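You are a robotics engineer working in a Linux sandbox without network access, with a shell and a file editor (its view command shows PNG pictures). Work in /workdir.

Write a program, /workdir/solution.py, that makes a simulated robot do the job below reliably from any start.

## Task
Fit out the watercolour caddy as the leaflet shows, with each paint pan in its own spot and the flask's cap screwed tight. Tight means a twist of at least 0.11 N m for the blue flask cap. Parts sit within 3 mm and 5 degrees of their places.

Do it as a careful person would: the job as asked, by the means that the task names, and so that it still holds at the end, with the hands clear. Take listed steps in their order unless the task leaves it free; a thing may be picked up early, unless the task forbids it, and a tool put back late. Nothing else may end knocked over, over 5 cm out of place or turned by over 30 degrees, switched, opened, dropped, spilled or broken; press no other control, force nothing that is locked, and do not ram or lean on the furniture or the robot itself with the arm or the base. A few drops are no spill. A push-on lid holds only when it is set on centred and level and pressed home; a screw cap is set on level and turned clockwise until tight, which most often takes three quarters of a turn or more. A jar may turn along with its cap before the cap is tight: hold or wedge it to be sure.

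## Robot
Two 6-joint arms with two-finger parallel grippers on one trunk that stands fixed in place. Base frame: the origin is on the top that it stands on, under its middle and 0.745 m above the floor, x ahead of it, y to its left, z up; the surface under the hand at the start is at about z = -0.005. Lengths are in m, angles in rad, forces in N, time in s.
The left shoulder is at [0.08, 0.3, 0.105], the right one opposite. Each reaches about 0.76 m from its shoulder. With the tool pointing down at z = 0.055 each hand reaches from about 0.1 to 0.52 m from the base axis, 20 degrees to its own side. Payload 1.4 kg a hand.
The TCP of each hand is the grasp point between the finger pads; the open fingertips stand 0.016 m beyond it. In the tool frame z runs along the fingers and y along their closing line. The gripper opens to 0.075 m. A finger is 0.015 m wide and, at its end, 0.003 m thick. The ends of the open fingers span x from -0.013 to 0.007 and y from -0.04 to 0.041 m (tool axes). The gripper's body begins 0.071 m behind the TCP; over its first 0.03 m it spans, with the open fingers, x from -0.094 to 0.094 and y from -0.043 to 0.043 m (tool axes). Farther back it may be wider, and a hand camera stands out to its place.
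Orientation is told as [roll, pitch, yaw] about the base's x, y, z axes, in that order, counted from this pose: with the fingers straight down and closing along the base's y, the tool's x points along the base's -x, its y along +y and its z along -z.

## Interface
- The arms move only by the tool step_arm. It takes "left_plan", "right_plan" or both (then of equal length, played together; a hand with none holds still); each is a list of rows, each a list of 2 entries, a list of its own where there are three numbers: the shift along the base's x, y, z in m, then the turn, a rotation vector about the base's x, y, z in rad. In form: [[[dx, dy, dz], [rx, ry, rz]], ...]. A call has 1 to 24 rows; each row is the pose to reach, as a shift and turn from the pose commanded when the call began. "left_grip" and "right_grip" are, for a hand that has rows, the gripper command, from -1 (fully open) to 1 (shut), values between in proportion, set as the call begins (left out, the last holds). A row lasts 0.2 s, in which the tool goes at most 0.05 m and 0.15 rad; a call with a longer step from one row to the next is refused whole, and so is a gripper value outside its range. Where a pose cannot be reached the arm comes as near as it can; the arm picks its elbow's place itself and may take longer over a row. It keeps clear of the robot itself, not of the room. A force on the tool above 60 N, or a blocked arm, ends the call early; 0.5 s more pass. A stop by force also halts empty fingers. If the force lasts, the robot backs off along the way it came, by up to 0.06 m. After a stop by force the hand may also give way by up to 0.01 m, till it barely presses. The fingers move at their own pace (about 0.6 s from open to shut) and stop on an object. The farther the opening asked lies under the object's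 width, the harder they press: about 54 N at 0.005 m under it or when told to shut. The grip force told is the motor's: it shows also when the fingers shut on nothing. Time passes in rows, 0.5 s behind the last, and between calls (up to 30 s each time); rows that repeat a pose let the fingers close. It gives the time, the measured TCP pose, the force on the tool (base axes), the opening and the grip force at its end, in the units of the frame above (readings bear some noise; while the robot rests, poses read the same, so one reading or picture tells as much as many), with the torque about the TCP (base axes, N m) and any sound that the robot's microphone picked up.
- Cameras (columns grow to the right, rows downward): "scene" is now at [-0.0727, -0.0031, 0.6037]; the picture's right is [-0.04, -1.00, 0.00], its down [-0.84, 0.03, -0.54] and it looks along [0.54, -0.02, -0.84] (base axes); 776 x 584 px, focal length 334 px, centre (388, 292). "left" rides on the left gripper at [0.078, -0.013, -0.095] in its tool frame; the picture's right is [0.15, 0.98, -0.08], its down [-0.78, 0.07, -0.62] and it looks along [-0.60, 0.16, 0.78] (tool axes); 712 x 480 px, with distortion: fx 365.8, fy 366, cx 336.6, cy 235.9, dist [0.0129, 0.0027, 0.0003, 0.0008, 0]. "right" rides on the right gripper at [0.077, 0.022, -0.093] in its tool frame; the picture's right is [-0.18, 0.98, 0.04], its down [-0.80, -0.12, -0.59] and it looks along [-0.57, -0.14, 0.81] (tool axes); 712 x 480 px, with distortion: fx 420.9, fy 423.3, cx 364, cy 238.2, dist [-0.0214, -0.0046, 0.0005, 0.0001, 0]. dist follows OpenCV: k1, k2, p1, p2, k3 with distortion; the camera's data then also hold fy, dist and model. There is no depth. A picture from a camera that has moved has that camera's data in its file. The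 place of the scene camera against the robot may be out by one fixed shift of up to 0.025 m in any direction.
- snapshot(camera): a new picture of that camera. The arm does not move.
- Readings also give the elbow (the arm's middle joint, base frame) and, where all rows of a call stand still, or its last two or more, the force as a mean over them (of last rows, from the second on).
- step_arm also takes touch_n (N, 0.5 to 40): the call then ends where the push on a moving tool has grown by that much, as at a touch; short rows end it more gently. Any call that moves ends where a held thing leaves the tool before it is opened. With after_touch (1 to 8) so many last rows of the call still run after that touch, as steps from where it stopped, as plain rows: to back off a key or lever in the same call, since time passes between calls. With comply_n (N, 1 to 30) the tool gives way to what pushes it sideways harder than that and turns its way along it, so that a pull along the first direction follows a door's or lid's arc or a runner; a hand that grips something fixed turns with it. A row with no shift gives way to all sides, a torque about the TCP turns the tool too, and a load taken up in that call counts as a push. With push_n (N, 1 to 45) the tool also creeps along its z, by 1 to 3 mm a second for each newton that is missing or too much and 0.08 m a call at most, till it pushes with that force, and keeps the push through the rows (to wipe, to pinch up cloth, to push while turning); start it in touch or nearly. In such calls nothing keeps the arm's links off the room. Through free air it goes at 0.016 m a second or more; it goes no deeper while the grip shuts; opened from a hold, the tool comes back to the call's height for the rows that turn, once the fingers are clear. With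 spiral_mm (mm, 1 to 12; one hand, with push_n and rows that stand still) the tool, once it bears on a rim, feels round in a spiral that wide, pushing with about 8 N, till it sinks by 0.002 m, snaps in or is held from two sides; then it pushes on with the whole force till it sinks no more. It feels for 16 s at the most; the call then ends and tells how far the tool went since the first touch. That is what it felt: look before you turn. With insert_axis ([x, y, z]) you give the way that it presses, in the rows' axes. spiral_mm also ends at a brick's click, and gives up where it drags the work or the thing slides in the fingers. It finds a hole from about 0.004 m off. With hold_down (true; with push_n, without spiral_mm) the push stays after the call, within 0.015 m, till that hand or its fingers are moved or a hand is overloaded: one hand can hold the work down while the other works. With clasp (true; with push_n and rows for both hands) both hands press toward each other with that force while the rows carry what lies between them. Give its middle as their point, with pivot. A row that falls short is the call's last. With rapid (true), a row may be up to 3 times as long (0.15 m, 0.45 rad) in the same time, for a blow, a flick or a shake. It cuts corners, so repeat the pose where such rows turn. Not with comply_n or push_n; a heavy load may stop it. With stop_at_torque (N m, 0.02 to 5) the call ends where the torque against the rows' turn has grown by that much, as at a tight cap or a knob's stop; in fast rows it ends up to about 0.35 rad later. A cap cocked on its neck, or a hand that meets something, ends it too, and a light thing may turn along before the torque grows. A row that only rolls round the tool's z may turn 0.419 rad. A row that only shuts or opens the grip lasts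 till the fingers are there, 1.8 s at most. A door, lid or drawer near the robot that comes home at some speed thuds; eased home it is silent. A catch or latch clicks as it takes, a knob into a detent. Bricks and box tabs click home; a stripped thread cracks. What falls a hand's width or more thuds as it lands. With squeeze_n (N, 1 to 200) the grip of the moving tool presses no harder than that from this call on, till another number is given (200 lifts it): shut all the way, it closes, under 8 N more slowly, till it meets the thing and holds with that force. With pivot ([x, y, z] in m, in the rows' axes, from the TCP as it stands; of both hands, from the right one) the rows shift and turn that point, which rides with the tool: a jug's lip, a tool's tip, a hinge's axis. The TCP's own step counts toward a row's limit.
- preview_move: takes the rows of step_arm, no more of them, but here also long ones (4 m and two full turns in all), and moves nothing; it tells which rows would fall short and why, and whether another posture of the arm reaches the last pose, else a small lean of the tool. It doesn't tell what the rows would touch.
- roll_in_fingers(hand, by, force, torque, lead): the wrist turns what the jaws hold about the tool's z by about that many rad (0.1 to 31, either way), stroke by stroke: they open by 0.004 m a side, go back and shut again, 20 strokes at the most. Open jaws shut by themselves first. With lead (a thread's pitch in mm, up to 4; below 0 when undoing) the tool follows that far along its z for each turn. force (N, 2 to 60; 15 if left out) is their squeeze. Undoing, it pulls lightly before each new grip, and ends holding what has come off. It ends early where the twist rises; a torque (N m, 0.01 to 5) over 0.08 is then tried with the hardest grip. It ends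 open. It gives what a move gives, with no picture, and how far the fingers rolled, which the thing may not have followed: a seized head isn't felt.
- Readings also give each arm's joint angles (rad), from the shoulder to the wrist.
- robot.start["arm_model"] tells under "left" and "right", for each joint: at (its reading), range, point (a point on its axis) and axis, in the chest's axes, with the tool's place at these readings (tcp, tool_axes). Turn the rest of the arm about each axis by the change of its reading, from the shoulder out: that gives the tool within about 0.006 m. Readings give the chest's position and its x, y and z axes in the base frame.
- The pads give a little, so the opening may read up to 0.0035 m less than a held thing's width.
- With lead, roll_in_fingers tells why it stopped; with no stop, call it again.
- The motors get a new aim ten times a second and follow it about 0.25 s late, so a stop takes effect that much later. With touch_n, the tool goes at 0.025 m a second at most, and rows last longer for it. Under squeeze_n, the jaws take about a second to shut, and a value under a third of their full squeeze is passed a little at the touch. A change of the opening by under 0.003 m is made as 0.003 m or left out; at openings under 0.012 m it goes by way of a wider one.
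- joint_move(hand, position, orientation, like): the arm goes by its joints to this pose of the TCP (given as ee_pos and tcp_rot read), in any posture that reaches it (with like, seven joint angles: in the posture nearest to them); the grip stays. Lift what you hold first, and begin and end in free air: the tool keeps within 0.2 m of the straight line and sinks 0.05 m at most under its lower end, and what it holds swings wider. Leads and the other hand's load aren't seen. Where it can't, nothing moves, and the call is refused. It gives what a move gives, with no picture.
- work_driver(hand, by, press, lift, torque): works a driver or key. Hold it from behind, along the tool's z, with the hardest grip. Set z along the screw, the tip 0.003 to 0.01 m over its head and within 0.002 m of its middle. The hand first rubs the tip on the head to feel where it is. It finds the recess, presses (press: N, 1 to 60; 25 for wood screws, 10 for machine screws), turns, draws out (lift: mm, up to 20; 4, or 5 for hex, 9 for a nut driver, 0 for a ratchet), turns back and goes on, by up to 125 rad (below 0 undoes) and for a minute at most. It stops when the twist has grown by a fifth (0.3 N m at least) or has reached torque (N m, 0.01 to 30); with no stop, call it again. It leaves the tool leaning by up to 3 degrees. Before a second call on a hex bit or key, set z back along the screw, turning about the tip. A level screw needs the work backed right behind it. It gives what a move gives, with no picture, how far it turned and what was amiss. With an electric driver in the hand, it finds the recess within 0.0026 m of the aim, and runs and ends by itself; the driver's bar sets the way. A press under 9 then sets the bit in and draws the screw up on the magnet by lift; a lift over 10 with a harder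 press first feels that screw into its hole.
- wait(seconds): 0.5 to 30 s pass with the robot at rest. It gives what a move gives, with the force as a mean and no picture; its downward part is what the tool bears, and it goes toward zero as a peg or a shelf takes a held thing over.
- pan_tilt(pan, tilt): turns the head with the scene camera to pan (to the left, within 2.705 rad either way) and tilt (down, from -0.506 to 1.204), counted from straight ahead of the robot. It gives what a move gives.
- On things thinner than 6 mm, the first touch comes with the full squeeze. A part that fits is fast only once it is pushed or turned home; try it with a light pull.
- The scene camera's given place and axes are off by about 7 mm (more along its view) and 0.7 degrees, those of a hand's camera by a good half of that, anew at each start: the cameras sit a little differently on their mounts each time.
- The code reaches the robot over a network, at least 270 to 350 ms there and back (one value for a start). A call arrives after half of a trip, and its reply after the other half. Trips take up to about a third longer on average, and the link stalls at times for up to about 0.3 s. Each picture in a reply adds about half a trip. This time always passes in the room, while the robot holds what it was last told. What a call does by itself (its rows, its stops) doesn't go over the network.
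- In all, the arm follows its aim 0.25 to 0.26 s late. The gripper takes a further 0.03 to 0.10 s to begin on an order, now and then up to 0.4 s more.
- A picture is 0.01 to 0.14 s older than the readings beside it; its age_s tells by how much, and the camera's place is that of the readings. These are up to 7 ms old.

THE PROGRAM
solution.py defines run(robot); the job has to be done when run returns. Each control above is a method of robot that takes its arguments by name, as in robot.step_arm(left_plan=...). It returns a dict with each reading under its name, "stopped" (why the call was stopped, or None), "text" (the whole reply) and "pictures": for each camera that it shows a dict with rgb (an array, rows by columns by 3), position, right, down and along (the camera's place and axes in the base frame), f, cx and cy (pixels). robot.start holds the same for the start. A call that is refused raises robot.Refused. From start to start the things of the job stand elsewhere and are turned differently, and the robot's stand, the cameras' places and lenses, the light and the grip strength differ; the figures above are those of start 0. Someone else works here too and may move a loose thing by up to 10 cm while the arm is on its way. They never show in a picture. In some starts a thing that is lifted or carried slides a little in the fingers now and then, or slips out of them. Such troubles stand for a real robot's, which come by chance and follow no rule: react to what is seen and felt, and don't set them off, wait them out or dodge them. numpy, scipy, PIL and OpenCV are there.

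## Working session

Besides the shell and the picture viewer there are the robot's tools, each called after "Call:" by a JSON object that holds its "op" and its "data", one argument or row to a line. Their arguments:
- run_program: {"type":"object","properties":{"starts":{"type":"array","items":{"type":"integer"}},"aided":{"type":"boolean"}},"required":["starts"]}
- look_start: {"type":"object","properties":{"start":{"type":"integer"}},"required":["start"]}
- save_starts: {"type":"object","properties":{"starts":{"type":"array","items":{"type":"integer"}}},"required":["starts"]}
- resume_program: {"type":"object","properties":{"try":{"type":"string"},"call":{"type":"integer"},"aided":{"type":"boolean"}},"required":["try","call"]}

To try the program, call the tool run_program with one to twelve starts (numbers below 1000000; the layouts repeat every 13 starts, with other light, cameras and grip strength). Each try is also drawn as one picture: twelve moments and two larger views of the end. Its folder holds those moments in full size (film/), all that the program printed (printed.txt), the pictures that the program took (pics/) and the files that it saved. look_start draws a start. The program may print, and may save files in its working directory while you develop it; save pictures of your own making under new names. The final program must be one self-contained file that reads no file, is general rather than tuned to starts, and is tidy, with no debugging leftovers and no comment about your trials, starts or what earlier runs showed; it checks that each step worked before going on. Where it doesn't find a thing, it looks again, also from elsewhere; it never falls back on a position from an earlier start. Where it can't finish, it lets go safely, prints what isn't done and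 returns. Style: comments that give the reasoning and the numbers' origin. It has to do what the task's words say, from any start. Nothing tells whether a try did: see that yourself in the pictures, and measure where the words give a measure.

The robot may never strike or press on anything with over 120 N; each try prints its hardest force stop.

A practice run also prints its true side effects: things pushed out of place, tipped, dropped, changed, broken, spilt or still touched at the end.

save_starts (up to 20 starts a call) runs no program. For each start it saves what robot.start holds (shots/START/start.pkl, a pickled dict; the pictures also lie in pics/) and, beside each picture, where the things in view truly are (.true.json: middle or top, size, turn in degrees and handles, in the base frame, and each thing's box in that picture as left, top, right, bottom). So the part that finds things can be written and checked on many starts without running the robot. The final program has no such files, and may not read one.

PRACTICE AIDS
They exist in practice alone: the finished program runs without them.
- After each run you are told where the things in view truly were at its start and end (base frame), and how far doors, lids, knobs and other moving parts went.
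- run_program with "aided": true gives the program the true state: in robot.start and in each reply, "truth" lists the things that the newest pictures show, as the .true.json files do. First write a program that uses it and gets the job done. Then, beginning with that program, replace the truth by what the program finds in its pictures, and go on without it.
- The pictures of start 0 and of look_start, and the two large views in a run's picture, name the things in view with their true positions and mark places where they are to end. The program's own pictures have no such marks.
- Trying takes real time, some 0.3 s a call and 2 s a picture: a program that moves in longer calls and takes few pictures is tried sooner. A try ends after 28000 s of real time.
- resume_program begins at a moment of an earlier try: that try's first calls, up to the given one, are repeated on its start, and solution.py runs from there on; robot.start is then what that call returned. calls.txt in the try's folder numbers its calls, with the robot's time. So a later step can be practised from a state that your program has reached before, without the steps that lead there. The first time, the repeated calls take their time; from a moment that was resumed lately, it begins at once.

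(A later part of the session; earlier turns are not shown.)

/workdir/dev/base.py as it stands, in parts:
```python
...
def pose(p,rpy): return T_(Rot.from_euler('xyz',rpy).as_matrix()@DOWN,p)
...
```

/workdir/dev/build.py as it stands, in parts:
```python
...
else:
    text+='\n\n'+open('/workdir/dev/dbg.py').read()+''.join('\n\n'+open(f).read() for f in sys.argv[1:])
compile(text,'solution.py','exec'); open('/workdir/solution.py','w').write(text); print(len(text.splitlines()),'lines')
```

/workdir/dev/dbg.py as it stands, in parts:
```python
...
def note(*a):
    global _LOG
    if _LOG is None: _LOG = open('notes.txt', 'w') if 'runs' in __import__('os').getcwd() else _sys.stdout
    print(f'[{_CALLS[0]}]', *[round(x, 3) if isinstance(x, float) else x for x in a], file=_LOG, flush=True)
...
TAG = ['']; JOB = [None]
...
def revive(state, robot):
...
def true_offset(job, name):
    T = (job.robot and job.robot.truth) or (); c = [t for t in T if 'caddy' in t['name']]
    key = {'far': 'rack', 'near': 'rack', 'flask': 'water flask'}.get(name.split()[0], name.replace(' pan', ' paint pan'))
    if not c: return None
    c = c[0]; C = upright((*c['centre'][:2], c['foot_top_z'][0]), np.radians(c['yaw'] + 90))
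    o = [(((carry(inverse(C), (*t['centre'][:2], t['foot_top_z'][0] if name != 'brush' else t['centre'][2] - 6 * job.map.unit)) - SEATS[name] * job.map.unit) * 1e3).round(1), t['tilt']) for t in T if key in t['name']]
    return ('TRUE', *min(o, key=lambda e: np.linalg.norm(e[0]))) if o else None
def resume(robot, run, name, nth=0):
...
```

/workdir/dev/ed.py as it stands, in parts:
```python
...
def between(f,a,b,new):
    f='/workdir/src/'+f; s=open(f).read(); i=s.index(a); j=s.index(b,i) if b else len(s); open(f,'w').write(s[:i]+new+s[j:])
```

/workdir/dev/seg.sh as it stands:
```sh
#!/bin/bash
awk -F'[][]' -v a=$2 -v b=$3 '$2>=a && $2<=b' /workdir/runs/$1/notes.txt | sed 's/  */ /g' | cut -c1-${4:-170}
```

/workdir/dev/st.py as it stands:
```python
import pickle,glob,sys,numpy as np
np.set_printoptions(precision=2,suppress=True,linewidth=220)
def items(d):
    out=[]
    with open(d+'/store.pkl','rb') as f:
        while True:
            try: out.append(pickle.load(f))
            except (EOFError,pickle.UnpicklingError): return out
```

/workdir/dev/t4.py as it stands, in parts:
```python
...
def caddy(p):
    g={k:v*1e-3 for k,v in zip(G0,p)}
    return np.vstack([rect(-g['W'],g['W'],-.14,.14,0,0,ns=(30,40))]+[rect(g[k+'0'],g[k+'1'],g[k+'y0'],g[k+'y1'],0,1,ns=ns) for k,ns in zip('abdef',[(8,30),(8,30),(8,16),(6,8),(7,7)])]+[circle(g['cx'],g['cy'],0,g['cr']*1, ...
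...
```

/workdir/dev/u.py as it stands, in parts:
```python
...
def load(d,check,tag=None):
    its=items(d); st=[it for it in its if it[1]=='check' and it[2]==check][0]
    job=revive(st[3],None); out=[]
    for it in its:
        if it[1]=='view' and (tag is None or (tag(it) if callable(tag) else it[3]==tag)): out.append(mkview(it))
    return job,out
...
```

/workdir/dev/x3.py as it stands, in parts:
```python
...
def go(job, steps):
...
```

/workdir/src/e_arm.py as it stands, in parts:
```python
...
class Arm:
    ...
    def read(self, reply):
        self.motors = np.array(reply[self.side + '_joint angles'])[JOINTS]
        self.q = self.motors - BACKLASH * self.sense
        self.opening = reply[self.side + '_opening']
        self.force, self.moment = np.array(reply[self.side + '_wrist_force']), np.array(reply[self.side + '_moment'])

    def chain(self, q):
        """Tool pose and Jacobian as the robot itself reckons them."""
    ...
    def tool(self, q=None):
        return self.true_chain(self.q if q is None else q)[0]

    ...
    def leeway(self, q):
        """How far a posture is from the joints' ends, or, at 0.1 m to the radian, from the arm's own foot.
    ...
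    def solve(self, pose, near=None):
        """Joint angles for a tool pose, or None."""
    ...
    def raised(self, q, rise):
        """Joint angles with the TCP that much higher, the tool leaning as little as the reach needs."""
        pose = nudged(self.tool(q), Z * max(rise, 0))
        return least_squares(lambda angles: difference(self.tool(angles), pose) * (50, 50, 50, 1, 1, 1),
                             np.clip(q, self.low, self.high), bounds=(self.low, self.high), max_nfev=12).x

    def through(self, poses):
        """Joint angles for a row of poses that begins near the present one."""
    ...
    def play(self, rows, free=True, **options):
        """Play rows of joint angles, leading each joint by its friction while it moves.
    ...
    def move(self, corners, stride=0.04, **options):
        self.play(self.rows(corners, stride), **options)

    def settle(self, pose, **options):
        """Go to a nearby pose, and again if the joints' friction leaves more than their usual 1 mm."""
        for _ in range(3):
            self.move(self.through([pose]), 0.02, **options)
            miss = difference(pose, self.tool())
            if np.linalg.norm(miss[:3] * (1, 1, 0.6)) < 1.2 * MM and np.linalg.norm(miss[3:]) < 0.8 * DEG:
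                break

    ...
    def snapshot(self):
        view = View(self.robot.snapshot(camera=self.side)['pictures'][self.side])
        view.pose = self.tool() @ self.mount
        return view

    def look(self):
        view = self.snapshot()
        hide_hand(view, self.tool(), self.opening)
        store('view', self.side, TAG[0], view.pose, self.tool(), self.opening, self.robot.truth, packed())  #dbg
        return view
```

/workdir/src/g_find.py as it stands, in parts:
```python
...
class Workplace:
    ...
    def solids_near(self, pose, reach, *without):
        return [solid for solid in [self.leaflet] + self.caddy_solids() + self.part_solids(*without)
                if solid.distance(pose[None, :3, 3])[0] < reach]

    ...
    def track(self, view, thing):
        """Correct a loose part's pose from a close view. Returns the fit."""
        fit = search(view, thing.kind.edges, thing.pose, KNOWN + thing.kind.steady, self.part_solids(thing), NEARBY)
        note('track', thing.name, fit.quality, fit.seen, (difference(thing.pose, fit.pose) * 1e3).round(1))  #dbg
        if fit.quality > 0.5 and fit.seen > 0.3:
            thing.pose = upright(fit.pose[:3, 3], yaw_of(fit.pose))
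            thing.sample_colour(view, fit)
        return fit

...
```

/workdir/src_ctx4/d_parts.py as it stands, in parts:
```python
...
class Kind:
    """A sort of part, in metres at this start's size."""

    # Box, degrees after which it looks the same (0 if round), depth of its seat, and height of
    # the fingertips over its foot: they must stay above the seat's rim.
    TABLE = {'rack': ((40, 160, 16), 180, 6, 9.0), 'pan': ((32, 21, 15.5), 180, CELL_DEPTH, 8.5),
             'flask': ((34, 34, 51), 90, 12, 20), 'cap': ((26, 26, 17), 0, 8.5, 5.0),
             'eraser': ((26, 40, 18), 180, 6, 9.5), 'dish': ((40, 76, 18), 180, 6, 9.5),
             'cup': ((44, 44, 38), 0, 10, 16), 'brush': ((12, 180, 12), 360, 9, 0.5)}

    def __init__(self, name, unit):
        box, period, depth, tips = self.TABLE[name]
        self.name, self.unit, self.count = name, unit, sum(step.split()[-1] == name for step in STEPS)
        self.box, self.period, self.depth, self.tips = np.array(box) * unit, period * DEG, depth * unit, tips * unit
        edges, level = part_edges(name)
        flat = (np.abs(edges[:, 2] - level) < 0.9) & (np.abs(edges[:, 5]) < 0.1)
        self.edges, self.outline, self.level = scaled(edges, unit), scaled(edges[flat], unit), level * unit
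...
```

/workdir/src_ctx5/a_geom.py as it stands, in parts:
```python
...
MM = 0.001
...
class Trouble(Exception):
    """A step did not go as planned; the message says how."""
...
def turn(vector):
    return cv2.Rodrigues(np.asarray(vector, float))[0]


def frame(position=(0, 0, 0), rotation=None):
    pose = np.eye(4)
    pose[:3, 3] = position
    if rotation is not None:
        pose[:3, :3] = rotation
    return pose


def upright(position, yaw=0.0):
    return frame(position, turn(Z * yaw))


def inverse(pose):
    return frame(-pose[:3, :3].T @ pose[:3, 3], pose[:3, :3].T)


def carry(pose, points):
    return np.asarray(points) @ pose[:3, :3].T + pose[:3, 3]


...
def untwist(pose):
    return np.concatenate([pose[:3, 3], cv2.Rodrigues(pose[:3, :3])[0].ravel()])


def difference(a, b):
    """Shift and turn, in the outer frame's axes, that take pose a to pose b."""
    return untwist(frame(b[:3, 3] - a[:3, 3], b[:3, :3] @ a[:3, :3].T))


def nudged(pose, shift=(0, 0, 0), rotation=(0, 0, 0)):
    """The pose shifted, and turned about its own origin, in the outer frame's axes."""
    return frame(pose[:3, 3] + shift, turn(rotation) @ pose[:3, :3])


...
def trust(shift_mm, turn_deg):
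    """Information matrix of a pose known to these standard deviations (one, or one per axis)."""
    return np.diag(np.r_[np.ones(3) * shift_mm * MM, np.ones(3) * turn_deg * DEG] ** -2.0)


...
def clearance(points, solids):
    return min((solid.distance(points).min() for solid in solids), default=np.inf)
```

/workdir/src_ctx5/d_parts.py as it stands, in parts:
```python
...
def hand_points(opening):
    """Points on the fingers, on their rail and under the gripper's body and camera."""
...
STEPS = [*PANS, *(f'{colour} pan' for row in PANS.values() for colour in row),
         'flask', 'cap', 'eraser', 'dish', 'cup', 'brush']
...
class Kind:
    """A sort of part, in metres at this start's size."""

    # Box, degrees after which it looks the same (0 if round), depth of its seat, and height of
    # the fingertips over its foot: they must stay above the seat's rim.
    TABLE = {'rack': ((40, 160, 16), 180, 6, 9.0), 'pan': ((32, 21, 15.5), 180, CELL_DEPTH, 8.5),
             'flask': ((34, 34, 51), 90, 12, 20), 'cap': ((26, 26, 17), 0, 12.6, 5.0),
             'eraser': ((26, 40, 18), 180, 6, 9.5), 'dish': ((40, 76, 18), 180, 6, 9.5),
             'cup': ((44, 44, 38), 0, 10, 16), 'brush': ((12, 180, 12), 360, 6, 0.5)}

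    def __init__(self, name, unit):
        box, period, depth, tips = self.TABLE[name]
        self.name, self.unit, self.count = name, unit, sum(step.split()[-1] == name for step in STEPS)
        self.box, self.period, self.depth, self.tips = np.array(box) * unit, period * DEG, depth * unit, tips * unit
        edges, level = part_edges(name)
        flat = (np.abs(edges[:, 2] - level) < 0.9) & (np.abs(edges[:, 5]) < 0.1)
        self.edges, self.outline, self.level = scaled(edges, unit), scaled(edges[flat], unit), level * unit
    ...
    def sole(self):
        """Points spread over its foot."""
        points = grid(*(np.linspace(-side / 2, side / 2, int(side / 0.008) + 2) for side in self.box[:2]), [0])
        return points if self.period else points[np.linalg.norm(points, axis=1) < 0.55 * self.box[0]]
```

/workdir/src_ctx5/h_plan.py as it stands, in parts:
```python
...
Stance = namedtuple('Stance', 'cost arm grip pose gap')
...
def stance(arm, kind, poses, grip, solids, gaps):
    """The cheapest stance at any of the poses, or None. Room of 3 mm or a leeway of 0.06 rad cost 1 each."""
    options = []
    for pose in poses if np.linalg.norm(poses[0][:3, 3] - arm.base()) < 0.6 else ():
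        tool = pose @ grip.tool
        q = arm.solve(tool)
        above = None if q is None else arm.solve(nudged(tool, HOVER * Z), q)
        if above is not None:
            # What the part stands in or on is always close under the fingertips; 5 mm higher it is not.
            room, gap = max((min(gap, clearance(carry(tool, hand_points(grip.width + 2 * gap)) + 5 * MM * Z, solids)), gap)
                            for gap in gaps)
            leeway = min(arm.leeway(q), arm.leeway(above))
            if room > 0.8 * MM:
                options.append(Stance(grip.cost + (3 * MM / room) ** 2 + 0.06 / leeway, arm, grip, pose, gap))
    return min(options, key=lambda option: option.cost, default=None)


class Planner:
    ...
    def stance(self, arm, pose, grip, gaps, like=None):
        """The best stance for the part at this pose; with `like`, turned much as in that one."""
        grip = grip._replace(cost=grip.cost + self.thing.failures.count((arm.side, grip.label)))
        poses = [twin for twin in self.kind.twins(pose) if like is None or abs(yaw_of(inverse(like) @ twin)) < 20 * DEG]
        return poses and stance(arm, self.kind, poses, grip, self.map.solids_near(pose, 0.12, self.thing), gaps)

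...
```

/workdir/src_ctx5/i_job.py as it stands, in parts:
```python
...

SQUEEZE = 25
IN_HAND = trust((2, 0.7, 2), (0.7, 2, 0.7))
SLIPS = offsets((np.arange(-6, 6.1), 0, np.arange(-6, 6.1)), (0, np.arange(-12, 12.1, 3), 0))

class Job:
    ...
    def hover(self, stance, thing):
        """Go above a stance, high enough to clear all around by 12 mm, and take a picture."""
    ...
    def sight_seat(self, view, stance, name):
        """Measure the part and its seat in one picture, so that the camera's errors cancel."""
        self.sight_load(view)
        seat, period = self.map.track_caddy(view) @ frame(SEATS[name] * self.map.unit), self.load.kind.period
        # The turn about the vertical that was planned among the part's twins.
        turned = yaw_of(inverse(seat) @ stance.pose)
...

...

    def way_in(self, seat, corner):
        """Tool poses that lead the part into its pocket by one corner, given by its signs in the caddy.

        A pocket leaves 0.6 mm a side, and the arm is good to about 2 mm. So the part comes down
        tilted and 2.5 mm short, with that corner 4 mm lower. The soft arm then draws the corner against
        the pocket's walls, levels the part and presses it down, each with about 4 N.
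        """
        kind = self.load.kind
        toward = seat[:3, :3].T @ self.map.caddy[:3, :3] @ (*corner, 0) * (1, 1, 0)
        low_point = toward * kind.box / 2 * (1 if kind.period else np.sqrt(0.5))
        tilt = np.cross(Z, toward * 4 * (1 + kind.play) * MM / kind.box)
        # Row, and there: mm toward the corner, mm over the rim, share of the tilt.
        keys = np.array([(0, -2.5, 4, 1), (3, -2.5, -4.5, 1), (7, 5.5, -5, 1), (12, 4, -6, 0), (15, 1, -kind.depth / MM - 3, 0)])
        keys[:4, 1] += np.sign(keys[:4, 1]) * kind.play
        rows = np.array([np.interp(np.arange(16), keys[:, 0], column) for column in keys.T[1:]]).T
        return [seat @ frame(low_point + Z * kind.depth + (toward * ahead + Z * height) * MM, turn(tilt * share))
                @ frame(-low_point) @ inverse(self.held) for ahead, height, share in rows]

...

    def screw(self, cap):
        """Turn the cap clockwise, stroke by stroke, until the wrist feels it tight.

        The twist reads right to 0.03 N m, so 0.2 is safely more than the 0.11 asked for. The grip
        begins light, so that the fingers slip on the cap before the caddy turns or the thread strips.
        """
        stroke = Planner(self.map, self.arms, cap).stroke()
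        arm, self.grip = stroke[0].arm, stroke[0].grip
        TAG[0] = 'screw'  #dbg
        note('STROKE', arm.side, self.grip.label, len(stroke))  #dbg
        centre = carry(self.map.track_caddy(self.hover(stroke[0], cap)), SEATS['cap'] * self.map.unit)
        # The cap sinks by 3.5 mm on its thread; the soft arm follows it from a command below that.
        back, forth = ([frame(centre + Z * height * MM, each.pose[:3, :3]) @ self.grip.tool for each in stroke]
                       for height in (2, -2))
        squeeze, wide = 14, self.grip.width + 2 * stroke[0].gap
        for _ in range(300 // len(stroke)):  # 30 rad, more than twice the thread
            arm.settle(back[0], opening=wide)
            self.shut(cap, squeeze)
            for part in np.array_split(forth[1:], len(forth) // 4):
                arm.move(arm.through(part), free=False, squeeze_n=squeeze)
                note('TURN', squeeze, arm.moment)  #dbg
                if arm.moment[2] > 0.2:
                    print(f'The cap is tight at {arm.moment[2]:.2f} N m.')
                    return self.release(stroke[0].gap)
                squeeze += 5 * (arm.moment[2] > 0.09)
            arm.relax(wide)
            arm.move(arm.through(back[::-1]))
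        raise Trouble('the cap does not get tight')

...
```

```bash
cd /workdir/dev && cat > t35.py <<'E'
from u import *
import u,re; u.note=lambda *a:None
out=[]
for d in sorted(glob.glob('/workdir/runs/02[23]_start*')):
    its=items(d); job=revive([it for it in its if it[1]=='check'][0][3],None)
    L=open(d+'/notes.txt').read().split('\n')
    for it in its:
        if it[1]=='view' and it[3].startswith(('take','insert')):
            a=[a for a in job.arms if a.side==it[2]][0]; q=a.solve(nudged(it[5],-Z*(.02 if it[3][0]=='t' else 0)))
            pl=[np.array(re.findall(r'\[([^\]]*)\]',l)[2].split(),float) for l in L if 'play' in l and 'True' in l and it[0]<int(l[1:].split(']')[0])<=it[0]+2]
            if q is not None and pl: out.append((q[2],np.linalg.svd(a.chain(q)[1]*[[1],[1],[1],[.2],[.2],[.2]])[1][-1],max(np.linalg.norm(p[:3]) for p in pl),d[-11:],it[0],it[3],q.round(2)))
print(a.low,a.high)
out.sort(key=lambda o:o[0])
for o in out[:16]: print(*[round(x,3) if isinstance(x,float) else x for x in o])
A=np.array([o[:3] for o in out])
for lo in np.arange(.4,2.6,.2):
    m=(A[:,0]>lo)&(A[:,0]<=lo+.2)
    if m.any(): print(round(lo,1),m.sum(),np.percentile(A[m,2],[50,90,100]).round(1))
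E
python3 t35.py | head -40
```

```text
[-2.55 -1.51  0.06 -1.51  0.06 -2.03] [2.99 2.03 3.02 1.51 3.08 2.03]
0.436 0.013 1.965 022_start67 752 insert eraser [ 1.15  1.06  0.44  1.33  1.47 -0.29]
0.445 0.014 7.01 022_start66 148 insert near rack [ 0.96  1.05  0.45  1.43  1.46 -0.35]
0.489 0.017 1.676 022_start65 547 insert grey pan [ 1.01  1.01  0.49  1.44  1.46 -0.48]
0.62 0.025 1.393 022_start67 667 insert cap [ 0.86  0.86  0.62  1.34  1.52 -0.05]
0.742 0.032 10.312 023_start69 222 take red pan [ 1.05  0.96  0.74  1.22  1.48 -0.41]
0.753 0.033 6.074 022_start69 209 take red pan [ 1.05  0.95  0.75  1.21  1.48 -0.41]
0.761 0.033 1.476 022_start68 339 take blue pan [1.1  0.97 0.76 1.38 1.62 1.88]
0.767 0.033 7.826 022_start68 209 take orange pan [ 0.95  0.95  0.77  1.2   1.45 -0.69]
0.775 0.034 3.3 022_start67 670 insert cap [ 0.86  0.79  0.77  1.22  1.53 -0.05]
0.813 0.036 0.735 022_start65 164 take yellow pan [ 1.15  0.92  0.81  1.25  1.37 -0.58]
0.871 0.04 5.041 022_start66 152 insert near rack [ 0.98  0.87  0.87  1.14  1.54 -0.34]
0.871 0.04 3.458 022_start67 645 insert flask [ 0.85  0.81  0.87  1.19  1.4  -0.57]
0.918 0.045 2.236 022_start66 654 insert eraser [0.96 0.81 0.92 1.45 1.54 1.21]
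0.944 0.045 0.539 022_start67 826 insert cup [0.93 0.81 0.94 1.44 1.52 1.57]
0.972 0.045 2.184 022_start66 436 take brown pan [ 1.23  0.84  0.97  1.06  1.47 -0.35]
0.993 0.045 3.473 022_start65 555 insert grey pan [ 0.94  0.76  0.99  1.06  1.26 -0.5 ]
0.4 3 [2. 6. 7.]
0.6 6 [ 4.7  9.1 10.3]
0.8 7 [2.2 4.1 5. ]
1.0 11 [2.4 3.7 5.4]
1.2 22 [1.8 3.2 4.3]
1.4 40 [1.8 2.7 3.9]
1.6 57 [1.4 2.2 3.5]
1.8 64 [1.3 2.1 3.2]
2.0 49 [1.5 2.3 5.6]
2.2 12 [1.4 1.9 2.1]
2.4 2 [1.3 1.6 1.7]
```

```bash
cd /workdir && for a in "022_start66 218 250" "022_start66 690 725" "023_start69 520 552"; do dev/seg.sh $a | grep -E "TAKEN|STOP|grip|stray|track|ROUTE" | head -12; echo; done; cd dev; python3 - <<'E' | head -20
from u import *
for d,a,b in (('022_start66',218,250),('022_start66',690,725),('023_start69',526,552)):
    for it in items('/workdir/runs/'+d):
        if a<=it[0]<=b:
            if it[1]=='check':
                j=revive(it[3],None); print(d,'stop tool',j.busy.tool()[:3,3],'load',j.load.name,j.load.pose[:3,3])
            elif it[3].startswith('take'): print(it[0],it[3],[(t['centre'],t['yaw']) for t in it[7] if it[3].split()[1] in t['name']][:1])
E
grep -h PRESSED ../runs/0{15,16,17,18,19,20,21,22}_*/notes.txt | grep -v ' pan' | sed 's/  */ /g' | sort -k3,3 | cut -c1-110 | head -50
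```

```text
[218] track red pan 0.854 1.0 [-1.2 -5.1 1.6 4.4 1.5 -8.2]
[218] track brush 0.828 0.631 [-3.8 -2.4 -0. -0.1 0.1 -9.7]
[224] grip left w 29.8 [-0.5 0. 0.1] [ 0.03 -0.05 0.01]
[224] stray red pan [ 0.5 0. 0.5 -0. 2.2 -0. ] gap 0.006 cost 0.437 dw -0.7
[225] STOP left stopped in row 6 (left hand): the held thing left the tool; the commanded pose is now the measured one
[227] grip left w 6.0 [-0.5 -0.5 0.2] [0.03 0.01 0.04]
[242] guess pan 0.754 [0.826 0.74 0.696 0.676 0.593 0.531] free TAKEN [ 71.3 271.8 -1.6] 54
[242] ROUTE red pan left True 0.447 0.749 (1, 0)
[244] track red pan 0.833 1.0 [-2. -3.2 0.2 5. 1.6 2.3]
[244] track brush 0.825 0.613 [-0.1 0.2 -0. -0.5 0.1 -6.2]
[248] grip left w 29.8 [-0.3 0.1 0.3] [0. 0.01 0. ]
[248] stray red pan [-0.3 -0. -1.1 -0. -5. 0. ] gap 0.006 cost 0.441 dw -0.7

[692] track dish 0.871 0.977 [ -0.4 -4.1 2.4 -5.6 -2. -12.6]
[698] grip left w 37.7 [0.7 0.1 0.7] [0.05 0.01 0.04]
[698] stray dish [ 1. 0. -0.2 0. 1.2 0. ] gap 0.006 cost 0.472 dw -0.4
[699] STOP left stopped in row 6 (left hand): the held thing left the tool; the commanded pose is now the measured one
[701] grip left w 30.9 [0.2 0.4 0. ] [ 0.02 0.01 -0.02]
[712] guess dish 0.957 [0.972 0.971 0.927 0.883] free TAKEN [ -36. -188.4 -0.6] 88
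[712] ROUTE dish left True 0.473 0.695 (1, 0)
[717] track dish 0.898 0.977 [ -1.1 -1.5 3. -12.3 2.5 4.4]
[722] grip left w 37.7 [ 0.4 -1. -0.3] [0.02 0.01 0.05]
[722] stray dish [ 0.5 0. 3. -0. 0. 0. ] gap 0.006 cost 0.479 dw -0.4

[523] grip right w 38.0 [-0.3 -0.2 -0.2] [0.01 0.01 0.02]
[524] ROUTE beige pan left True 0.402 0.735 (1, 0)
[528] track beige pan 0.688 1.0 [-1.1 -5. 2.1 -1.8 -1.2 14.9]
[532] grip left w 29.2 [0.4 0. 0.5] [ 0.02 -0.01 -0.01]
[532] stray beige pan [-0.4 0. 0.7 -0. 0.3 0. ] gap 0.006 cost 0.405 dw -0.5
[533] STOP left stopped in row 6 (left hand): the held thing left the tool; the commanded pose is now the measured one
[535] grip left w 20.0 [ 0.3 -0.1 -0.9] [ 0. -0.02 0.03]
[546] guess pan 0.864 [0.927 0.915 0.749 0.682] free TAKEN [ -66. -179.5 1.4] 107
[546] ROUTE beige pan left True 0.405 0.735 (1, 0)
[551] track beige pan 0.712 1.0 [ -0.4 0.8 1.9 -4.3 -11. 20.7]

218 take red pan [([0.458, 0.331, 0.01], 141.0)]
022_start66 stop tool [0.44 0.32 0.1 ] load red pan [ 0.45  0.34 -0.  ]
244 take red pan [([0.459, 0.32, 0.01], 144.0)]
692 take dish []
022_start66 stop tool [ 0.23 -0.06  0.12] load dish [ 0.22 -0.08  0.  ]
717 take dish []
528 take beige pan [([0.204, -0.011, 0.013], -166.0)]
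023_start69 stop tool [0.25 0.04 0.1 ] load beige pan [ 0.22 -0.01  0.  ]
551 take beige pan [([0.206, -0.008, 0.013], -163.0)]
[681] PRESSED brush (0, 0) [ 0.3 -0.2 2.1 -1.1 0.3 1. ] [-0.1 -1.3 4.1]
[774] PRESSED brush (0, 1) [-0.1 2.4 2.6 5.9 -1.9 1.5] [ 0.1 -0.1 5.1]
[778] PRESSED brush (0, -1) [-0.9 0.5 2. 11.9 1.4 4.6] [-0.8 1.3 4.5]
[857] PRESSED brush (0, 1) [-0.4 2.1 3.2 -6. -1.6 4.8] [-1.8 -0.9 3.5]
[863] PRESSED brush (0, -1) [-1.3 0.5 1.4 5.9 1.3 7.6] [-1.4 0.1 5.4]
[489] PRESSED cap (0, 0) [-0.7 0.5 1.4 -1. -1.5 0.7] [0.1 0.3 3. ]
[500] PRESSED cap (0, 0) [-1.1 -0.1 2.9 20.5 15.3 -0.9] [-0.2 -0.2 7.6]
[502] PRESSED cap (0, 0) [ 1.3 -1.2 -1.3 0.1 -0.1 -4.2] [-0.1 1. 1.8]
[548] PRESSED cap (0, 0) [-0.6 -0.6 4. 5.1 1.7 -1.7] [ 0.9 -0.7 5.2]
[673] PRESSED cap (0, 0) [-1.2 0.5 1.3 2.3 -1.5 0.8] [0.8 0.7 3.8]
[659] PRESSED cup (1, 1) [-1.6 -0.5 0.1 -3.4 8.7 -1.5] [-0.5 -1. 1.3]
[751] PRESSED cup (1, 1) [ 0.3 -1.2 -0.5 4.6 0.5 -4.5] [-0.9 -1.2 0. ]
[827] PRESSED cup (1, 1) [0.5 0.2 5.4 2.9 0.4 0.6] [-0.9 -1.4 4.5]
[836] PRESSED cup (-1, -1) [-1. 0.4 1.1 10.7 -2.6 -0.8] [0.9 0.8 0.7]
[638] PRESSED dish (1, 1) [-0.4 0.1 0.1 5.2 -1. 1.2] [0.7 2.1 4.6]
[730] PRESSED dish (1, 1) [ 0.1 -0.6 0.3 5.8 -1. 3.1] [0.2 0.3 0.2]
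[804] PRESSED dish (1, 1) [-1. -1.2 0.6 6.3 -2.2 -2.1] [ 0. -0.3 2.9]
[527] PRESSED eraser (-1, 1) [-0.7 0.1 -0.2 -1.7 -5.4 -0.7] [1.2 1.6 2.7]
[586] PRESSED eraser (-1, 1) [-1.1 0.6 1.2 0.5 -7. -0.5] [1. 1. 1.3]
[660] PRESSED eraser (-1, -1) [-1.6 -0.7 2.3 5.7 -0.8 -1.4] [0.8 0.1 1.8]
[759] PRESSED eraser (-1, -1) [-0.6 2.7 2.4 15.9 -5.3 -1.5] [1.5 1.5 0.2]
[119] PRESSED far rack (1, 1) [-0.2 -0.6 0.5 -7.5 5. -1.3] [-1.3 1.3 2.2]
[119] PRESSED far rack (1, 1) [-0.3 0.3 0.3 13.1 -5.2 0.2] [-0.6 -0.3 4. ]
[121] PRESSED far rack (1, 1) [ 0.4 0. 1.3 -10.3 1.9 4.1] [ 0.5 -0.5 4.2]
[122] PRESSED far rack (1, 1) [ 0.8 -0.8 1.7 -21.7 -3. 2.5] [0.5 0.3 5.9]
[125] PRESSED far rack (1, 1) [-0.1 -1.1 -0. 5.3 -4.9 1.5] [-1.6 1.5 1.3]
[126] PRESSED far rack (1, 1) [-0.2 0.6 0.8 7.8 -3.4 0.1] [-0.9 -0.5 0. ]
[131] PRESSED far rack (1, 1) [-1.3 -0.5 0.4 6.7 0.3 -1.1] [-0.6 0.1 2.1]
[471] PRESSED flask (1, 1) [ 1.9 -1. -1.4 -9.5 -13.4 -0.7] [ 0.9 -1.7 5.7]
[527] PRESSED flask (-1, -1) [ 1.3 1.2 -1.8 4.1 -10.9 -0.9] [-0.3 0.2 -0.3]
[652] PRESSED flask (-1, -1) [ 2.4 0.1 -0. -0.9 -15.2 3.3] [1.2 2.7 2.7]
[154] PRESSED near rack (1, 1) [-0.6 -0.3 0.3 9.8 0.4 2.6] [-1.4 0.1 0.9]
[155] PRESSED near rack (1, 1) [ 0.2 0.2 -0.8 16.2 -3.1 4. ] [-0.5 -0.2 5.7]
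[156] PRESSED near rack (-1, -1) [-1.3 1.1 0.9 8.5 -3.6 0.2] [ 2.1 0.3 -0.5]
[156] PRESSED near rack (1, 1) [-0.2 0.8 -0.5 11.3 -9. -1. ] [-0.6 0. 2.5]
[157] PRESSED near rack (1, 1) [ 0.7 0.3 0.2 7.3 -6.3 -2. ] [-0.1 0.6 2.7]
[159] PRESSED near rack (1, 1) [-0.8 -0.2 -0. 4.6 -7.3 0.9] [-0.6 -0.3 3.1]
[163] PRESSED near rack (1, 1) [ 0. -0. 0.3 6.1 -3.6 2.9] [-0.8 1.7 2.3]
```

```bash
cd /workdir && python3 - <<'E'
import sys; sys.path.insert(0,'/workdir/dev'); from ed import *
between('i_job.py',"    def way_in(","    def screw(",'''    def way_in(self, seat, corner, *keys):
        """Tool poses for the part tilted toward a corner of its seat, given by its signs in the caddy.

        A key holds: mm toward that corner, mm of the part's lowest point over the seat's rim, the
        share of the full tilt, and a turn that swings its ends by so many mm. Two rows lie between keys.
        """
        kind = self.load.kind
        toward = seat[:3, :3].T @ self.map.caddy[:3, :3] @ (*corner, 0) * (1, 1, 0)
        low_point = toward * kind.box / 2 * (1 if kind.period else np.sqrt(0.5))
        tilt = np.cross(Z, toward * TILT * (1 + kind.play) * MM / kind.box)
        rows = [keys[0]] + [row for a, b in zip(keys, keys[1:]) for row in np.linspace(a, b, 4)[1:]]
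        return [seat @ frame(low_point + Z * kind.depth + (toward * (ahead + np.sign(ahead) * kind.play) + Z * height) * MM,
                             turn(tilt * share))
                @ upright(-low_point, 2 * swing * MM / kind.box[:2].max()) @ inverse(self.held)
                for ahead, height, share, swing in rows]

    def entries(self, seat, name):
        """The corners that the arm can lead the part in by, each with the mm by which to come down short."""
        options = []
        for corner in {'cap': [(0, 0)], 'brush': [(0, 1), (0, -1)]}.get(name, [(1, 1), (-1, -1), (-1, 1), (1, -1)]):
            low, *_, high = self.way_in(seat, corner, (-6, 3, 1, 0), (-6, 10, 1, 0))
            points = carry(low, np.vstack([hand_points(self.grip.width), carry(self.held, self.load.kind.sole())]))
            q = self.busy.solve(high, self.busy.q)
            if q is not None and self.busy.leeway(q) > 0.02:
                # Two seated pans are only 5 mm apart.
                options.append((corner, 6 if clearance(points, self.map.solids_near(seat, 0.1, self.load)) > 0 else 3))
        return sorted(options, key=lambda option: -option[1])

    def feel_rim(self, seat, corner, short):
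        """Lower the tilted part till its underside rests on the rim; return the seat corrected by that.

        A picture leaves 3 mm of doubt along the line of sight. The height of the touch removes it.
        """
        arm, kind = self.busy, self.load.kind
        for depth in (6, 9):
            tool, = self.way_in(seat, corner, (-short, -depth, 1, 0))
            arm.move(arm.through([tool]), 0.004, free=False)
            height = (arm.tool()[2, 3] - tool[2, 3]) / MM - depth
            stage(self, seat, corner, 'touch')  #dbg
            # In free air the arm comes to rest within 2 mm of its command.
            if height + depth > 3:
                break
        error = height + TILT * (1 - short * MM / kind.box[:2].min())
        sight = (arm.tool() @ arm.mount - seat)[:3, 3]
        note('FELT', error)  #dbg
        return nudged(seat, sight / sight[2] * error * MM * (0.7, 0.7, 1)) if error < 5 else None

    def insert(self, stance, name):
        """Lead the part into its seat by one corner.

        A pocket leaves 0.6 mm a side, and the arm is good to about 2 mm. So the part comes down tilted
        and short of its place. Then the soft arm draws the low corner against the pocket's walls with
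        about 2 N, half of what would shift the caddy, and levels the part with a wiggle till it sinks.
        """
        arm, kind = stance.arm, self.load.kind
        TAG[0] = 'insert ' + name  #dbg
        seen = self.sight_seat(self.hover(stance, self.load), stance, name)
        for corner, short in (self.entries(seen, name) * 3)[:3]:
            arm.settle(*self.way_in(seen, corner, (-short, 6, 1, 0)))
            seen = self.sight_seat(arm.look(), stance, name)
            stage(self, seen, corner, 'look', False)  #dbg
            above, = self.way_in(seen, corner, (-short, 6, 1, 0))
            if np.linalg.norm(difference(arm.tool(), above)[:2]) > 1.5 * MM:
                arm.settle(above)
            seat = self.feel_rim(seen, corner, short) if all(corner) else seen
            if seat is not None:
                arm.play(arm.through(self.way_in(seat, corner, (-short, -4, 1, 0), (0, -5, 1, 0), (6, -5, 1, 0))), free=False)
                stage(self, seat, corner, 'drag')  #dbg
                arm.play(arm.through(self.way_in(seat, corner, (6, -5, 1, 0), (6, -4, 0.5, 0.5), (6, -4.5, 0.25, -0.5),
                                                 (5, -6, 0, 0.3), (2, -kind.depth / MM - 3, 0, 0))), free=False)
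                stage(self, seat, corner, 'press')  #dbg
                note('PRESSED', name, corner, (untwist(inverse(seat) @ arm.tool() @ self.held) * 1e3).round(1), arm.force)  #dbg
                if (inverse(seat) @ arm.tool() @ self.held)[2, 3] < kind.depth / 2:
                    return
            arm.move([arm.raised(arm.q, max(above[2, 3] - arm.tool()[2, 3], 6 * MM))], 0.008)
        raise Trouble(f'the {name} did not go in')

''')
sub('i_job.py',"SQUEEZE = 25\n","SQUEEZE = 25\nTILT = 3  # mm by which a part goes into its pocket lower at one end than at the other\n")
sub('i_job.py',"IN_HAND = trust((2, 0.7, 2), (0.7, 2, 0.7))","IN_HAND = trust((2, 0.7, 0.8), (0.7, 2, 0.7))")
sub('d_parts.py',"'brush': ((12, 180, 12), 360, 6, 0.5)","'brush': ((12, 180, 12), 360, 9, 0.5)")
sub('h_plan.py',"options.append(Stance(grip.cost + (3 * MM / room) ** 2 + 0.06 / leeway, arm, grip, pose, gap))","cost = grip.cost + (3 * MM / room) ** 2 + 0.06 / leeway + (0.7 / q[2]) ** 3\n                options.append(Stance(cost, arm, grip, pose, gap))")
sub('h_plan.py','''"""The cheapest stance at any of the poses, or None. Room of 3 mm or a leeway of 0.06 rad cost 1 each."""''','''"""The cheapest stance at any of the poses, or None.

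    Room of 3 mm costs 1; so does a leeway of 0.06 rad, and an elbow within 0.7 rad of straight,
    where the arm misses its aim by 5 mm.
    """''')
s=open('dev/dbg.py').read()
s+='''STAGES = [False]
def stage(job, seat, corner, tag, snap=True):
    arm = job.busy; name = TAG[0].split(' ', 1)[1]
    P = arm.tool() @ job.held; R = job.map.caddy[:3, :3]
    est = (carry(P, Z * job.load.kind.box[2] / 2) - seat[:3, 3]) @ R; est[2] = (carry(inverse(seat) @ P, job.load.kind.sole())[:, 2]).min()
    if snap and STAGES[0]: arm.snapshot()
    note('STAGE', name, arm.side, job.grip.label, corner, tag, (est * 1e3).round(1), true_offset(job, name) if STAGES[0] or not snap else '', arm.force)
'''
open('dev/dbg.py','w').write(s)
sub('g_find.py',"(difference(thing.pose, fit.pose) * 1e3).round(1))  #dbg\n        if fit.quality > 0.5","(difference(thing.pose, fit.pose) * 1e3).round(1), 'z %.1f' % (fit.pose[2, 3] * 1e3))  #dbg\n        if fit.quality > 0.5")
E
cat > dev/x6.py <<'E'
def run(robot):
    import os
    start = os.getcwd().split('start')[-1]; STAGES[0] = True
    job = resume(robot, '022_start' + start, 'near rack')
    job.robot.pan_tilt(pan=2.0, tilt=0.0); job.robot.snapshot(camera='scene')
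    go(job, STEPS[2:])
E
python3 dev/build.py dev/x3.py dev/x6.py
```

```text
1714 lines
```

Call:
{"op": "resume_program", "data": {
  "try": "022_start69",
  "call": 165,
  "aided": true
}}

```text
start 69: the program ran to its end; ended at 2171 s after 895 calls; force stops 0; side effects: none; picture: runs/024_start69/film.png
truly, at the start (base frame, m): walnut watercolour caddy middle [0.259, 0.173, 0.021], turned -86.0 degrees; black pan rack middle [0.403, 0.183, 0.013], turned 85.0 degrees; black pan rack middle [0.449, -0.18, 0.013], turned 91.0 degrees; yellow paint pan middle [0.326, 0.347, 0.013], turned -82.0 degrees; red paint pan middle [0.313, -0.14, 0.013], turned 95.0 degrees; pink paint pan middle [0.315, 0.407, 0.013], turned 0.0 degrees; purple paint pan middle [0.383, -0.115, 0.013], turned 87.0 degrees; blue paint pan middle [0.275, -0.181, 0.013], turned -13.0 degrees; green paint pan middle [0.25, -0.12, 0.013], turned 68.0 degrees; beige paint pan middle [0.391, -0.152, 0.013], turned 107.0 degrees; brown paint pan middle [0.319, -0.184, 0.013], turned -169.0 degrees; grey paint pan middle [0.25, 0.376, 0.013], turned 160.0 degrees; black paint pan middle [0.191, 0.344, 0.013], turned 147.0 degrees; square water flask middle [0.368, -0.228, 0.035], turned -121.0 degrees; small rinsing cup middle [0.457, -0.293, 0.023], turned -118.0 degrees; twin mixing dish middle [0.274, -0.348, 0.014], turned -149.0 degrees
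truly, at the end (base frame, m): 
While fitting the brown pan: the fingers did not get down beside the brown pan.
The cap is tight at 0.23 N m.
While fitting the brush: the brush is not where it was.
While fitting the brush: the brush does not sit in its place.
While fitting the brush: the brush is not to be seen.
While fitting the brush: the brush is not to be seen.
END the brush could not be fitted
```

```bash
cd /workdir && cat > dev/stg.sh <<'E'
#!/bin/bash
grep -E "STAGE|FELT|TROUBLE" /workdir/runs/$1/notes.txt | sed 's/  */ /g; s/STAGE //; s/array//; s/.TRUE., //; s/ pan//; s/[(),]//g' | cut -c1-130
E
chmod +x dev/stg.sh; dev/stg.sh 024_start69 | head -130
```

```text
[179] yellow left 1 0 1 1 look [-4.7 -4.3 12.2] [-5.8 -3.  13.8] 8 [-0.5 -0.5 -0.8]
[181] yellow left 1 0 1 1 touch [-4.8 -5.4 3.5] [-5.9 -4.  4.8] 8 [0.4 0.5 2.1]
[181] FELT 0.082
[183] yellow left 1 0 1 1 drag [2.1 1.4 1.4] [0.6 2.6 2.8] 9 [-0.7 -0.4 0.2]
[185] yellow left 1 0 1 1 press [ 1.2 0.8 -0.1] [-0.4 1.7 -0.2] 4 [ 0.3 -0.6 3.4]
[203] orange left 1 0 1 1 look [-5.3 -2.4 11.4] [-5.3 -0.9 11.8] 10 [-0.1 0.6 -1. ]
[206] orange left 1 0 1 1 touch [-4.7 -5.6 3.3] [-5.6 -4.9 3.8] 11 [-0.7 -0.7 1.2]
[206] FELT -0.159
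[208] orange left 1 0 1 1 drag [2.4 2.3 1.3] [-0.1 2.7 1.8] 13 [-1.1 -1.5 0. ]
[210] orange left 1 0 1 1 press [ 0.7 1. -0.5] [-0.1 1.7 -0.2] 1 [0.7 0.2 3.6]
[231] red left 1 0.25 1 1 look [-6.3 -4.3 12.4] [-6.1 -1.8 13.8] 10 [-0.2 0.7 0.3]
[233] red left 1 0.25 1 1 touch [-6.7 -3.7 1.8] [-7.  -0.7 3.8] 11 [-0.5 -0.4 1. ]
[235] red left 1 0.25 1 1 touch [-6.8 -3.8 1.3] [-7.  -0.7 3.8] 11 [-1.8 -0.3 2.8]
[235] FELT -2.085
[237] red left 1 0.25 1 1 drag [0.6 1.7 2.6] [0.3 2.8 1.8] 13 [-0.5 -1.2 0.1]
[239] red left 1 0.25 1 1 press [-0. 0.6 1.3] [0.2 1.8 1.8] 1 [-0.6 0.2 3. ]
[256] pink left 1 0 1 1 look [-4.6 -3.3 9.7] [-4.7 -1.8 10.8] 13 [ 1.1 -0.7 0.5]
[261] pink left 1 0 1 1 touch [-5.2 -4. 3.2] [-5.9 -3.7 3.8] 11 [-0.5 0.2 3.6]
[261] FELT -0.293
[263] pink left 1 0 1 1 drag [2.2 2.4 1.8] [0.6 2.8 2.8] 12 [-1.4 -1.3 0.3]
[265] pink left 1 0 1 1 press [ 1.7 2.3 -0.1] [0.5 1.8 0.8] 0 [-0.2 -1. 1.2]
[301] purple left 1 0 1 1 look [-3.4 -4.6 12.1] [-3.4 -1.8 14.8] 11 [-0.3 0.1 0. ]
[303] purple left 1 0 1 1 touch [-4.6 -4.1 1.2] [-4.4 -0.8 3.8] 11 [-0.2 -0.4 1.8]
[305] purple left 1 0 1 1 touch [-4.3 -4.1 1.2] [-4.4 -0.8 3.8] 11 [0.6 0. 2.6]
[305] FELT -2.414
[307] purple left 1 0 1 1 drag [1.9 1.8 1.1] [0.9 2.9 0.8] 13 [-1.5 0. 0.6]
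[309] purple left 1 0 1 1 press [1.2 0.7 0.4] [0.8 1.9 0.8] 1 [-0.2 -1.5 2.5]
[343] blue left 1 0 1 1 look [-5.1 -4.6 12.1] [-5.  -0.6 14.8] 12 [-0.5 0.3 -0.5]
[345] blue left 1 0 1 1 touch [-6.1 -4.5 0.6] [-6.  0.4 2.8] 11 [0.6 1.3 1.2]
[347] blue left 1 0 1 1 touch [-6.8 -4.5 0.6] [-6.  0.4 2.8] 11 [-0.3 0.8 2.1]
[347] FELT -2.855
[349] blue left 1 0 1 1 drag [2.4 0.3 2.1] [1.2 2.9 1.8] 13 [ 0.6 -1.8 1.1]
[351] blue left 1 0 1 1 press [ 0.8 -0.8 1. ] [1.2 1.9 0.8] 2 [ 0.2 -2.1 3.3]
[369] teal left 0 0 1 1 look [-5.4 -4. 13.3] [-7.  -2.2 13.8] 10 [ 0.2 -0.3 -0.6]
[371] teal left 0 0 1 1 touch [-4.9 -5.7 2.7] [-6.2 -5.3 3.8] 10 [0.3 0.2 3. ]
[371] FELT -0.755
[373] teal left 0 0 1 1 drag [1.6 1.8 1.5] [0.4 2.3 1.8] 12 [-1.3 -1.4 -0.6]
[375] teal left 0 0 1 1 press [0.7 1.3 0.3] [-0.7 1.4 0.8] 1 [-0.4 -0.6 3.6]
[392] green left 1 0.25 1 1 look [-5.8 -3.9 12. ] [-6.6 -1.2 13.8] 12 [-0.2 0.5 0.2]
[394] green left 1 0.25 1 1 touch [-5. -5.3 1.2] [-4.7 -2.3 2.8] 11 [0.4 0. 3.4]
[396] green left 1 0.25 1 1 touch [-4.4 -5.5 1.3] [-4.7 -2.3 2.8] 11 [-0.3 0.7 5.6]
[396] FELT -2.211
[398] green left 1 0.25 1 1 drag [1.2 1.9 1.3] [0.7 2.3 0.8] 13 [-2.3 -0.5 0.2]
[400] green left 1 0.25 1 1 press [-0.2 1.1 0.3] [-0.4 1.4 0.8] 1 [ 0. -0.3 1.6]
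[434] beige left 1 0 1 1 look [-5.2 -5.4 12.1] [-5.3 -2.2 14.8] 12 [-0.4 -0.7 -1. ]
[436] beige left 1 0 1 1 touch [-5.4 -4.3 0.7] [-6.3 -1.1 3.8] 10 [ 0.3 -0.2 0.5]
[438] beige left 1 0 1 1 touch [-5.1 -4.9 0.7] [-6.3 -1.1 3.8] 10 [ 0.4 -1. 2.5]
[438] FELT -2.849
[440] beige left 1 0 1 1 drag [2. 1.4 2.4] [1.  2.4 2.8] 13 [-1.6 -1.8 1.8]
[442] beige left 1 0 1 1 press [1.1 0.8 2. ] [-0.1 1.5 2.8] 0 [-0.6 -0.4 4.9]
[457] TROUBLE the fingers did not get down beside the brown
[500] brown left 1 0 1 1 look [-4.3 -5.2 11.5] [-3.9 -1.2 14.8] 11 [-0.4 -0.5 1.2]
[502] brown left 1 0 1 1 touch [-6. -4.6 0.2] [-4.9 -1.1 3.8] 11 [-1.1 0.3 1. ]
[504] brown left 1 0 1 1 touch [-5.4 -4.3 -0.4] [-4.9 -1.1 2.8] 12 [0. 0.5 2.8]
[504] FELT -3.832
[506] brown left 1 0 1 1 drag [1.3 1.5 2. ] [1.3 2.5 1.8] 13 [-1.9 -1. -0.2]
[508] brown left 1 0 1 1 press [0.6 1.2 0.7] [0.3 1.5 0.8] 1 [-0.5 -0.9 2.4]
[524] grey left 1 0 1 1 look [-3.5 -3.1 11.8] [-3.5 0.9 14.8] 11 [-0.9 0. 0.4]
[527] grey left 1 0 1 1 touch [-5.2 -5.6 0.5] [-5.6 -1.  3.8] 11 [1. 0.2 1.7]
[529] grey left 1 0 1 1 touch [-4.8 -5.6 0.5] [-5.6 -1.  3.8] 11 [-0.1 0.2 5.2]
[529] FELT -2.983
[531] grey left 1 0 1 1 drag [2.3 0.2 2.6] [1.6 2.5 2.8] 13 [-1.3 -1.4 1.2]
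[533] grey left 1 0 1 1 press [1.1 0.4 2.7] [0.6 1.6 2.8] 1 [-0.7 -0.8 6.1]
[551] black left 1 0 1 1 look [-2.4 -2.3 12.3] [-2.2 0.9 14.8] 11 [-0.1 -0.3 -0.7]
[554] black left 1 0 1 1 touch [-5.9 -5.9 0.5] [-5.4 -1.9 2.8] 12 [ 0.9 -0.3 1.9]
[556] black left 1 0 1 1 touch [-5.7 -6.1 0.2] [-5.4 -1.9 2.8] 12 [0.9 0.2 4.7]
[556] FELT -3.173
[558] black left 1 0 1 1 drag [2.6 0.9 2.4] [1.  2.6 1.8] 14 [-1.5 -1.2 1.4]
[560] black left 1 0 1 1 press [0.9 0.1 2.5] [0.9 1.6 1.8] 2 [-0.2 -1.7 3.2]
[582] flask right 0 0.25 -1 -1 look [ 2.7 1. 14.7] [-0.1 0.9 16.6] 6 [-0.3 0.1 0.3]
[585] flask right 0 0.25 -1 -1 touch [4. 3.7 7.2] [3.1 3.7 9.6] 7 [-1.8 -2.5 -1.5]
[587] flask right 0 0.25 -1 -1 touch [5.6 3.1 7.7] [4.1 3.6 8.6] 7 [-0.5 0.3 3. ]
[587] FELT -0.944
[589] flask right 0 0.25 -1 -1 drag [-1.6 -2.8 6.5] [-2.4 -3.  7.6] 8 [ 0. 2.2 -0.2]
[591] flask right 0 0.25 -1 -1 press [-1.6 -1.9 10.3] [-0.4 -3.1 11.6] 1 [-0.4 1.2 3.9]
[596] flask right 0 0.25 1 -1 look [-1. 1.6 15.1] [-2.1 2.  16.6] 6 [ 1.9 2.3 -0.6]
[601] flask right 0 0.25 1 -1 touch [-1. 4.3 9. ] [-1.8 6.  10.6] 8 [-1.8 -2.1 -1.4]
[601] FELT 0.34
[603] flask right 0 0.25 1 -1 drag [ 5.6 -4.2 6.6] [ 4.6 -2.5 8.6] 9 [0.5 0.4 0. ]
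[605] flask right 0 0.25 1 -1 press [ 4.1 -1.5 4.5] [0.9 0.8 6.6] 1 [ 0.1 0.1 -0.5]
[638] cap left 0 0 0 0 look [ 0.2 0.1 17.7] [ 0.9 0.8 18. ] 1 [0.8 0.1 0.2]
[640] cap left 0 0 0 0 drag [-0.4 0.3 5.8] [-0.1 0.9 6. ] 1 [ 0.3 -0.9 -0.7]
[642] cap left 0 0 0 0 press [ 1.3 -0.2 3.9] [0.9 0.8 4. ] 0 [-1. -0.5 5. ]
[765] eraser left 1 0 1 1 look [-4.7 -7.1 11. ] [-5.3 -5.9 13. ] 8 [-0.9 0.2 -0.7]
[769] eraser left 1 0 1 1 touch [-3.3 -4.2 2.1] [-3.1 -3.  4. ] 8 [-0.2 -0.1 1.4]
[771] eraser left 1 0 1 1 touch [-2.9 -4.6 2. ] [-3.1 -3.  4. ] 8 [-0.9 0.5 5.5]
[771] FELT -1.303
[773] eraser left 1 0 1 1 drag [1.7 1.4 1.6] [1.2 0.7 2. ] 11 [-1.7 -1.3 0. ]
[775] eraser left 1 0 1 1 press [0.5 0.3 0.5] [ 0.1 -0.2 0. ] 2 [-0.7 -1.3 0.3]
[809] dish left 1 0 1 1 look [-5. -5.5 10.7] [-5.4 -5.2 11. ] 6 [-0.4 0.2 -0.6]
[811] dish left 1 0 1 1 touch [-4.6 -5.4 2. ] [-5.4 -5.2 3. ] 6 [0.8 0.2 4.4]
[813] dish left 1 0 1 1 touch [-4.5 -5.8 2.1] [-5.4 -5.2 3. ] 6 [-0.1 0.1 4.9]
[813] FELT -0.882
[815] dish left 1 0 1 1 drag [ 1.5 0.4 -1.2] [0.  0.5 0. ] 7 [-0.8 -2.8 2.3]
[817] dish left 1 0 1 1 press [ 1. -0.6 -0.6] [-1.  0.5 0. ] 1 [-1. -0.7 3. ]
[837] cup right 0 0 -1 -1 look [ 6.7 2.3 15.7] None [ 0.4 0.7 -0.9]
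[842] cup right 0 0 -1 -1 touch [6.4 5. 7. ] None [0.3 0.4 1.8]
[842] FELT 0.443
[844] cup right 0 0 -1 -1 drag [-2.4 -4.1 7.2] None [0.7 0.3 0.4]
[846] cup right 0 0 -1 -1 press [-2.9 -0.5 8.7] None [0. 0.6 2.2]
[851] cup right 0 0 -1 1 look [ 2.8 -4.2 14. ] None [ 0. 0.7 -1. ]
[855] cup right 0 0 -1 1 touch [ 4.1 -4.7 6.8] None [-1.2 -0.1 1.3]
[855] FELT 0.113
[857] cup right 0 0 -1 1 drag [-3.2 2.5 5.4] None [ 0.3 -1.3 -1. ]
[859] cup right 0 0 -1 1 press [-2.1 0.4 4.5] None [-0.6 -0.6 0.3]
[870] TROUBLE the brush is not where it was
[893] brush left 3 0 0 1 look [-0.4 -7.1 13.9] [-1.3 -6.  24.2] 89 [ 0.1 -0.6 -0.8]
[895] brush left 3 0 0 1 drag [1.1 7.5 1.9] [ 0.8 9.8 12.2] 90 [0.4 0.7 1.3]
[897] brush left 3 0 0 1 press [-0.6 6.1 -1.9] [-1.4 7.  3.2] 94 [-0.3 1. 0.7]
[909] TROUBLE the brush does not sit in its place
[987] TROUBLE the brush is not to be seen
[1056] TROUBLE the brush is not to be seen
```

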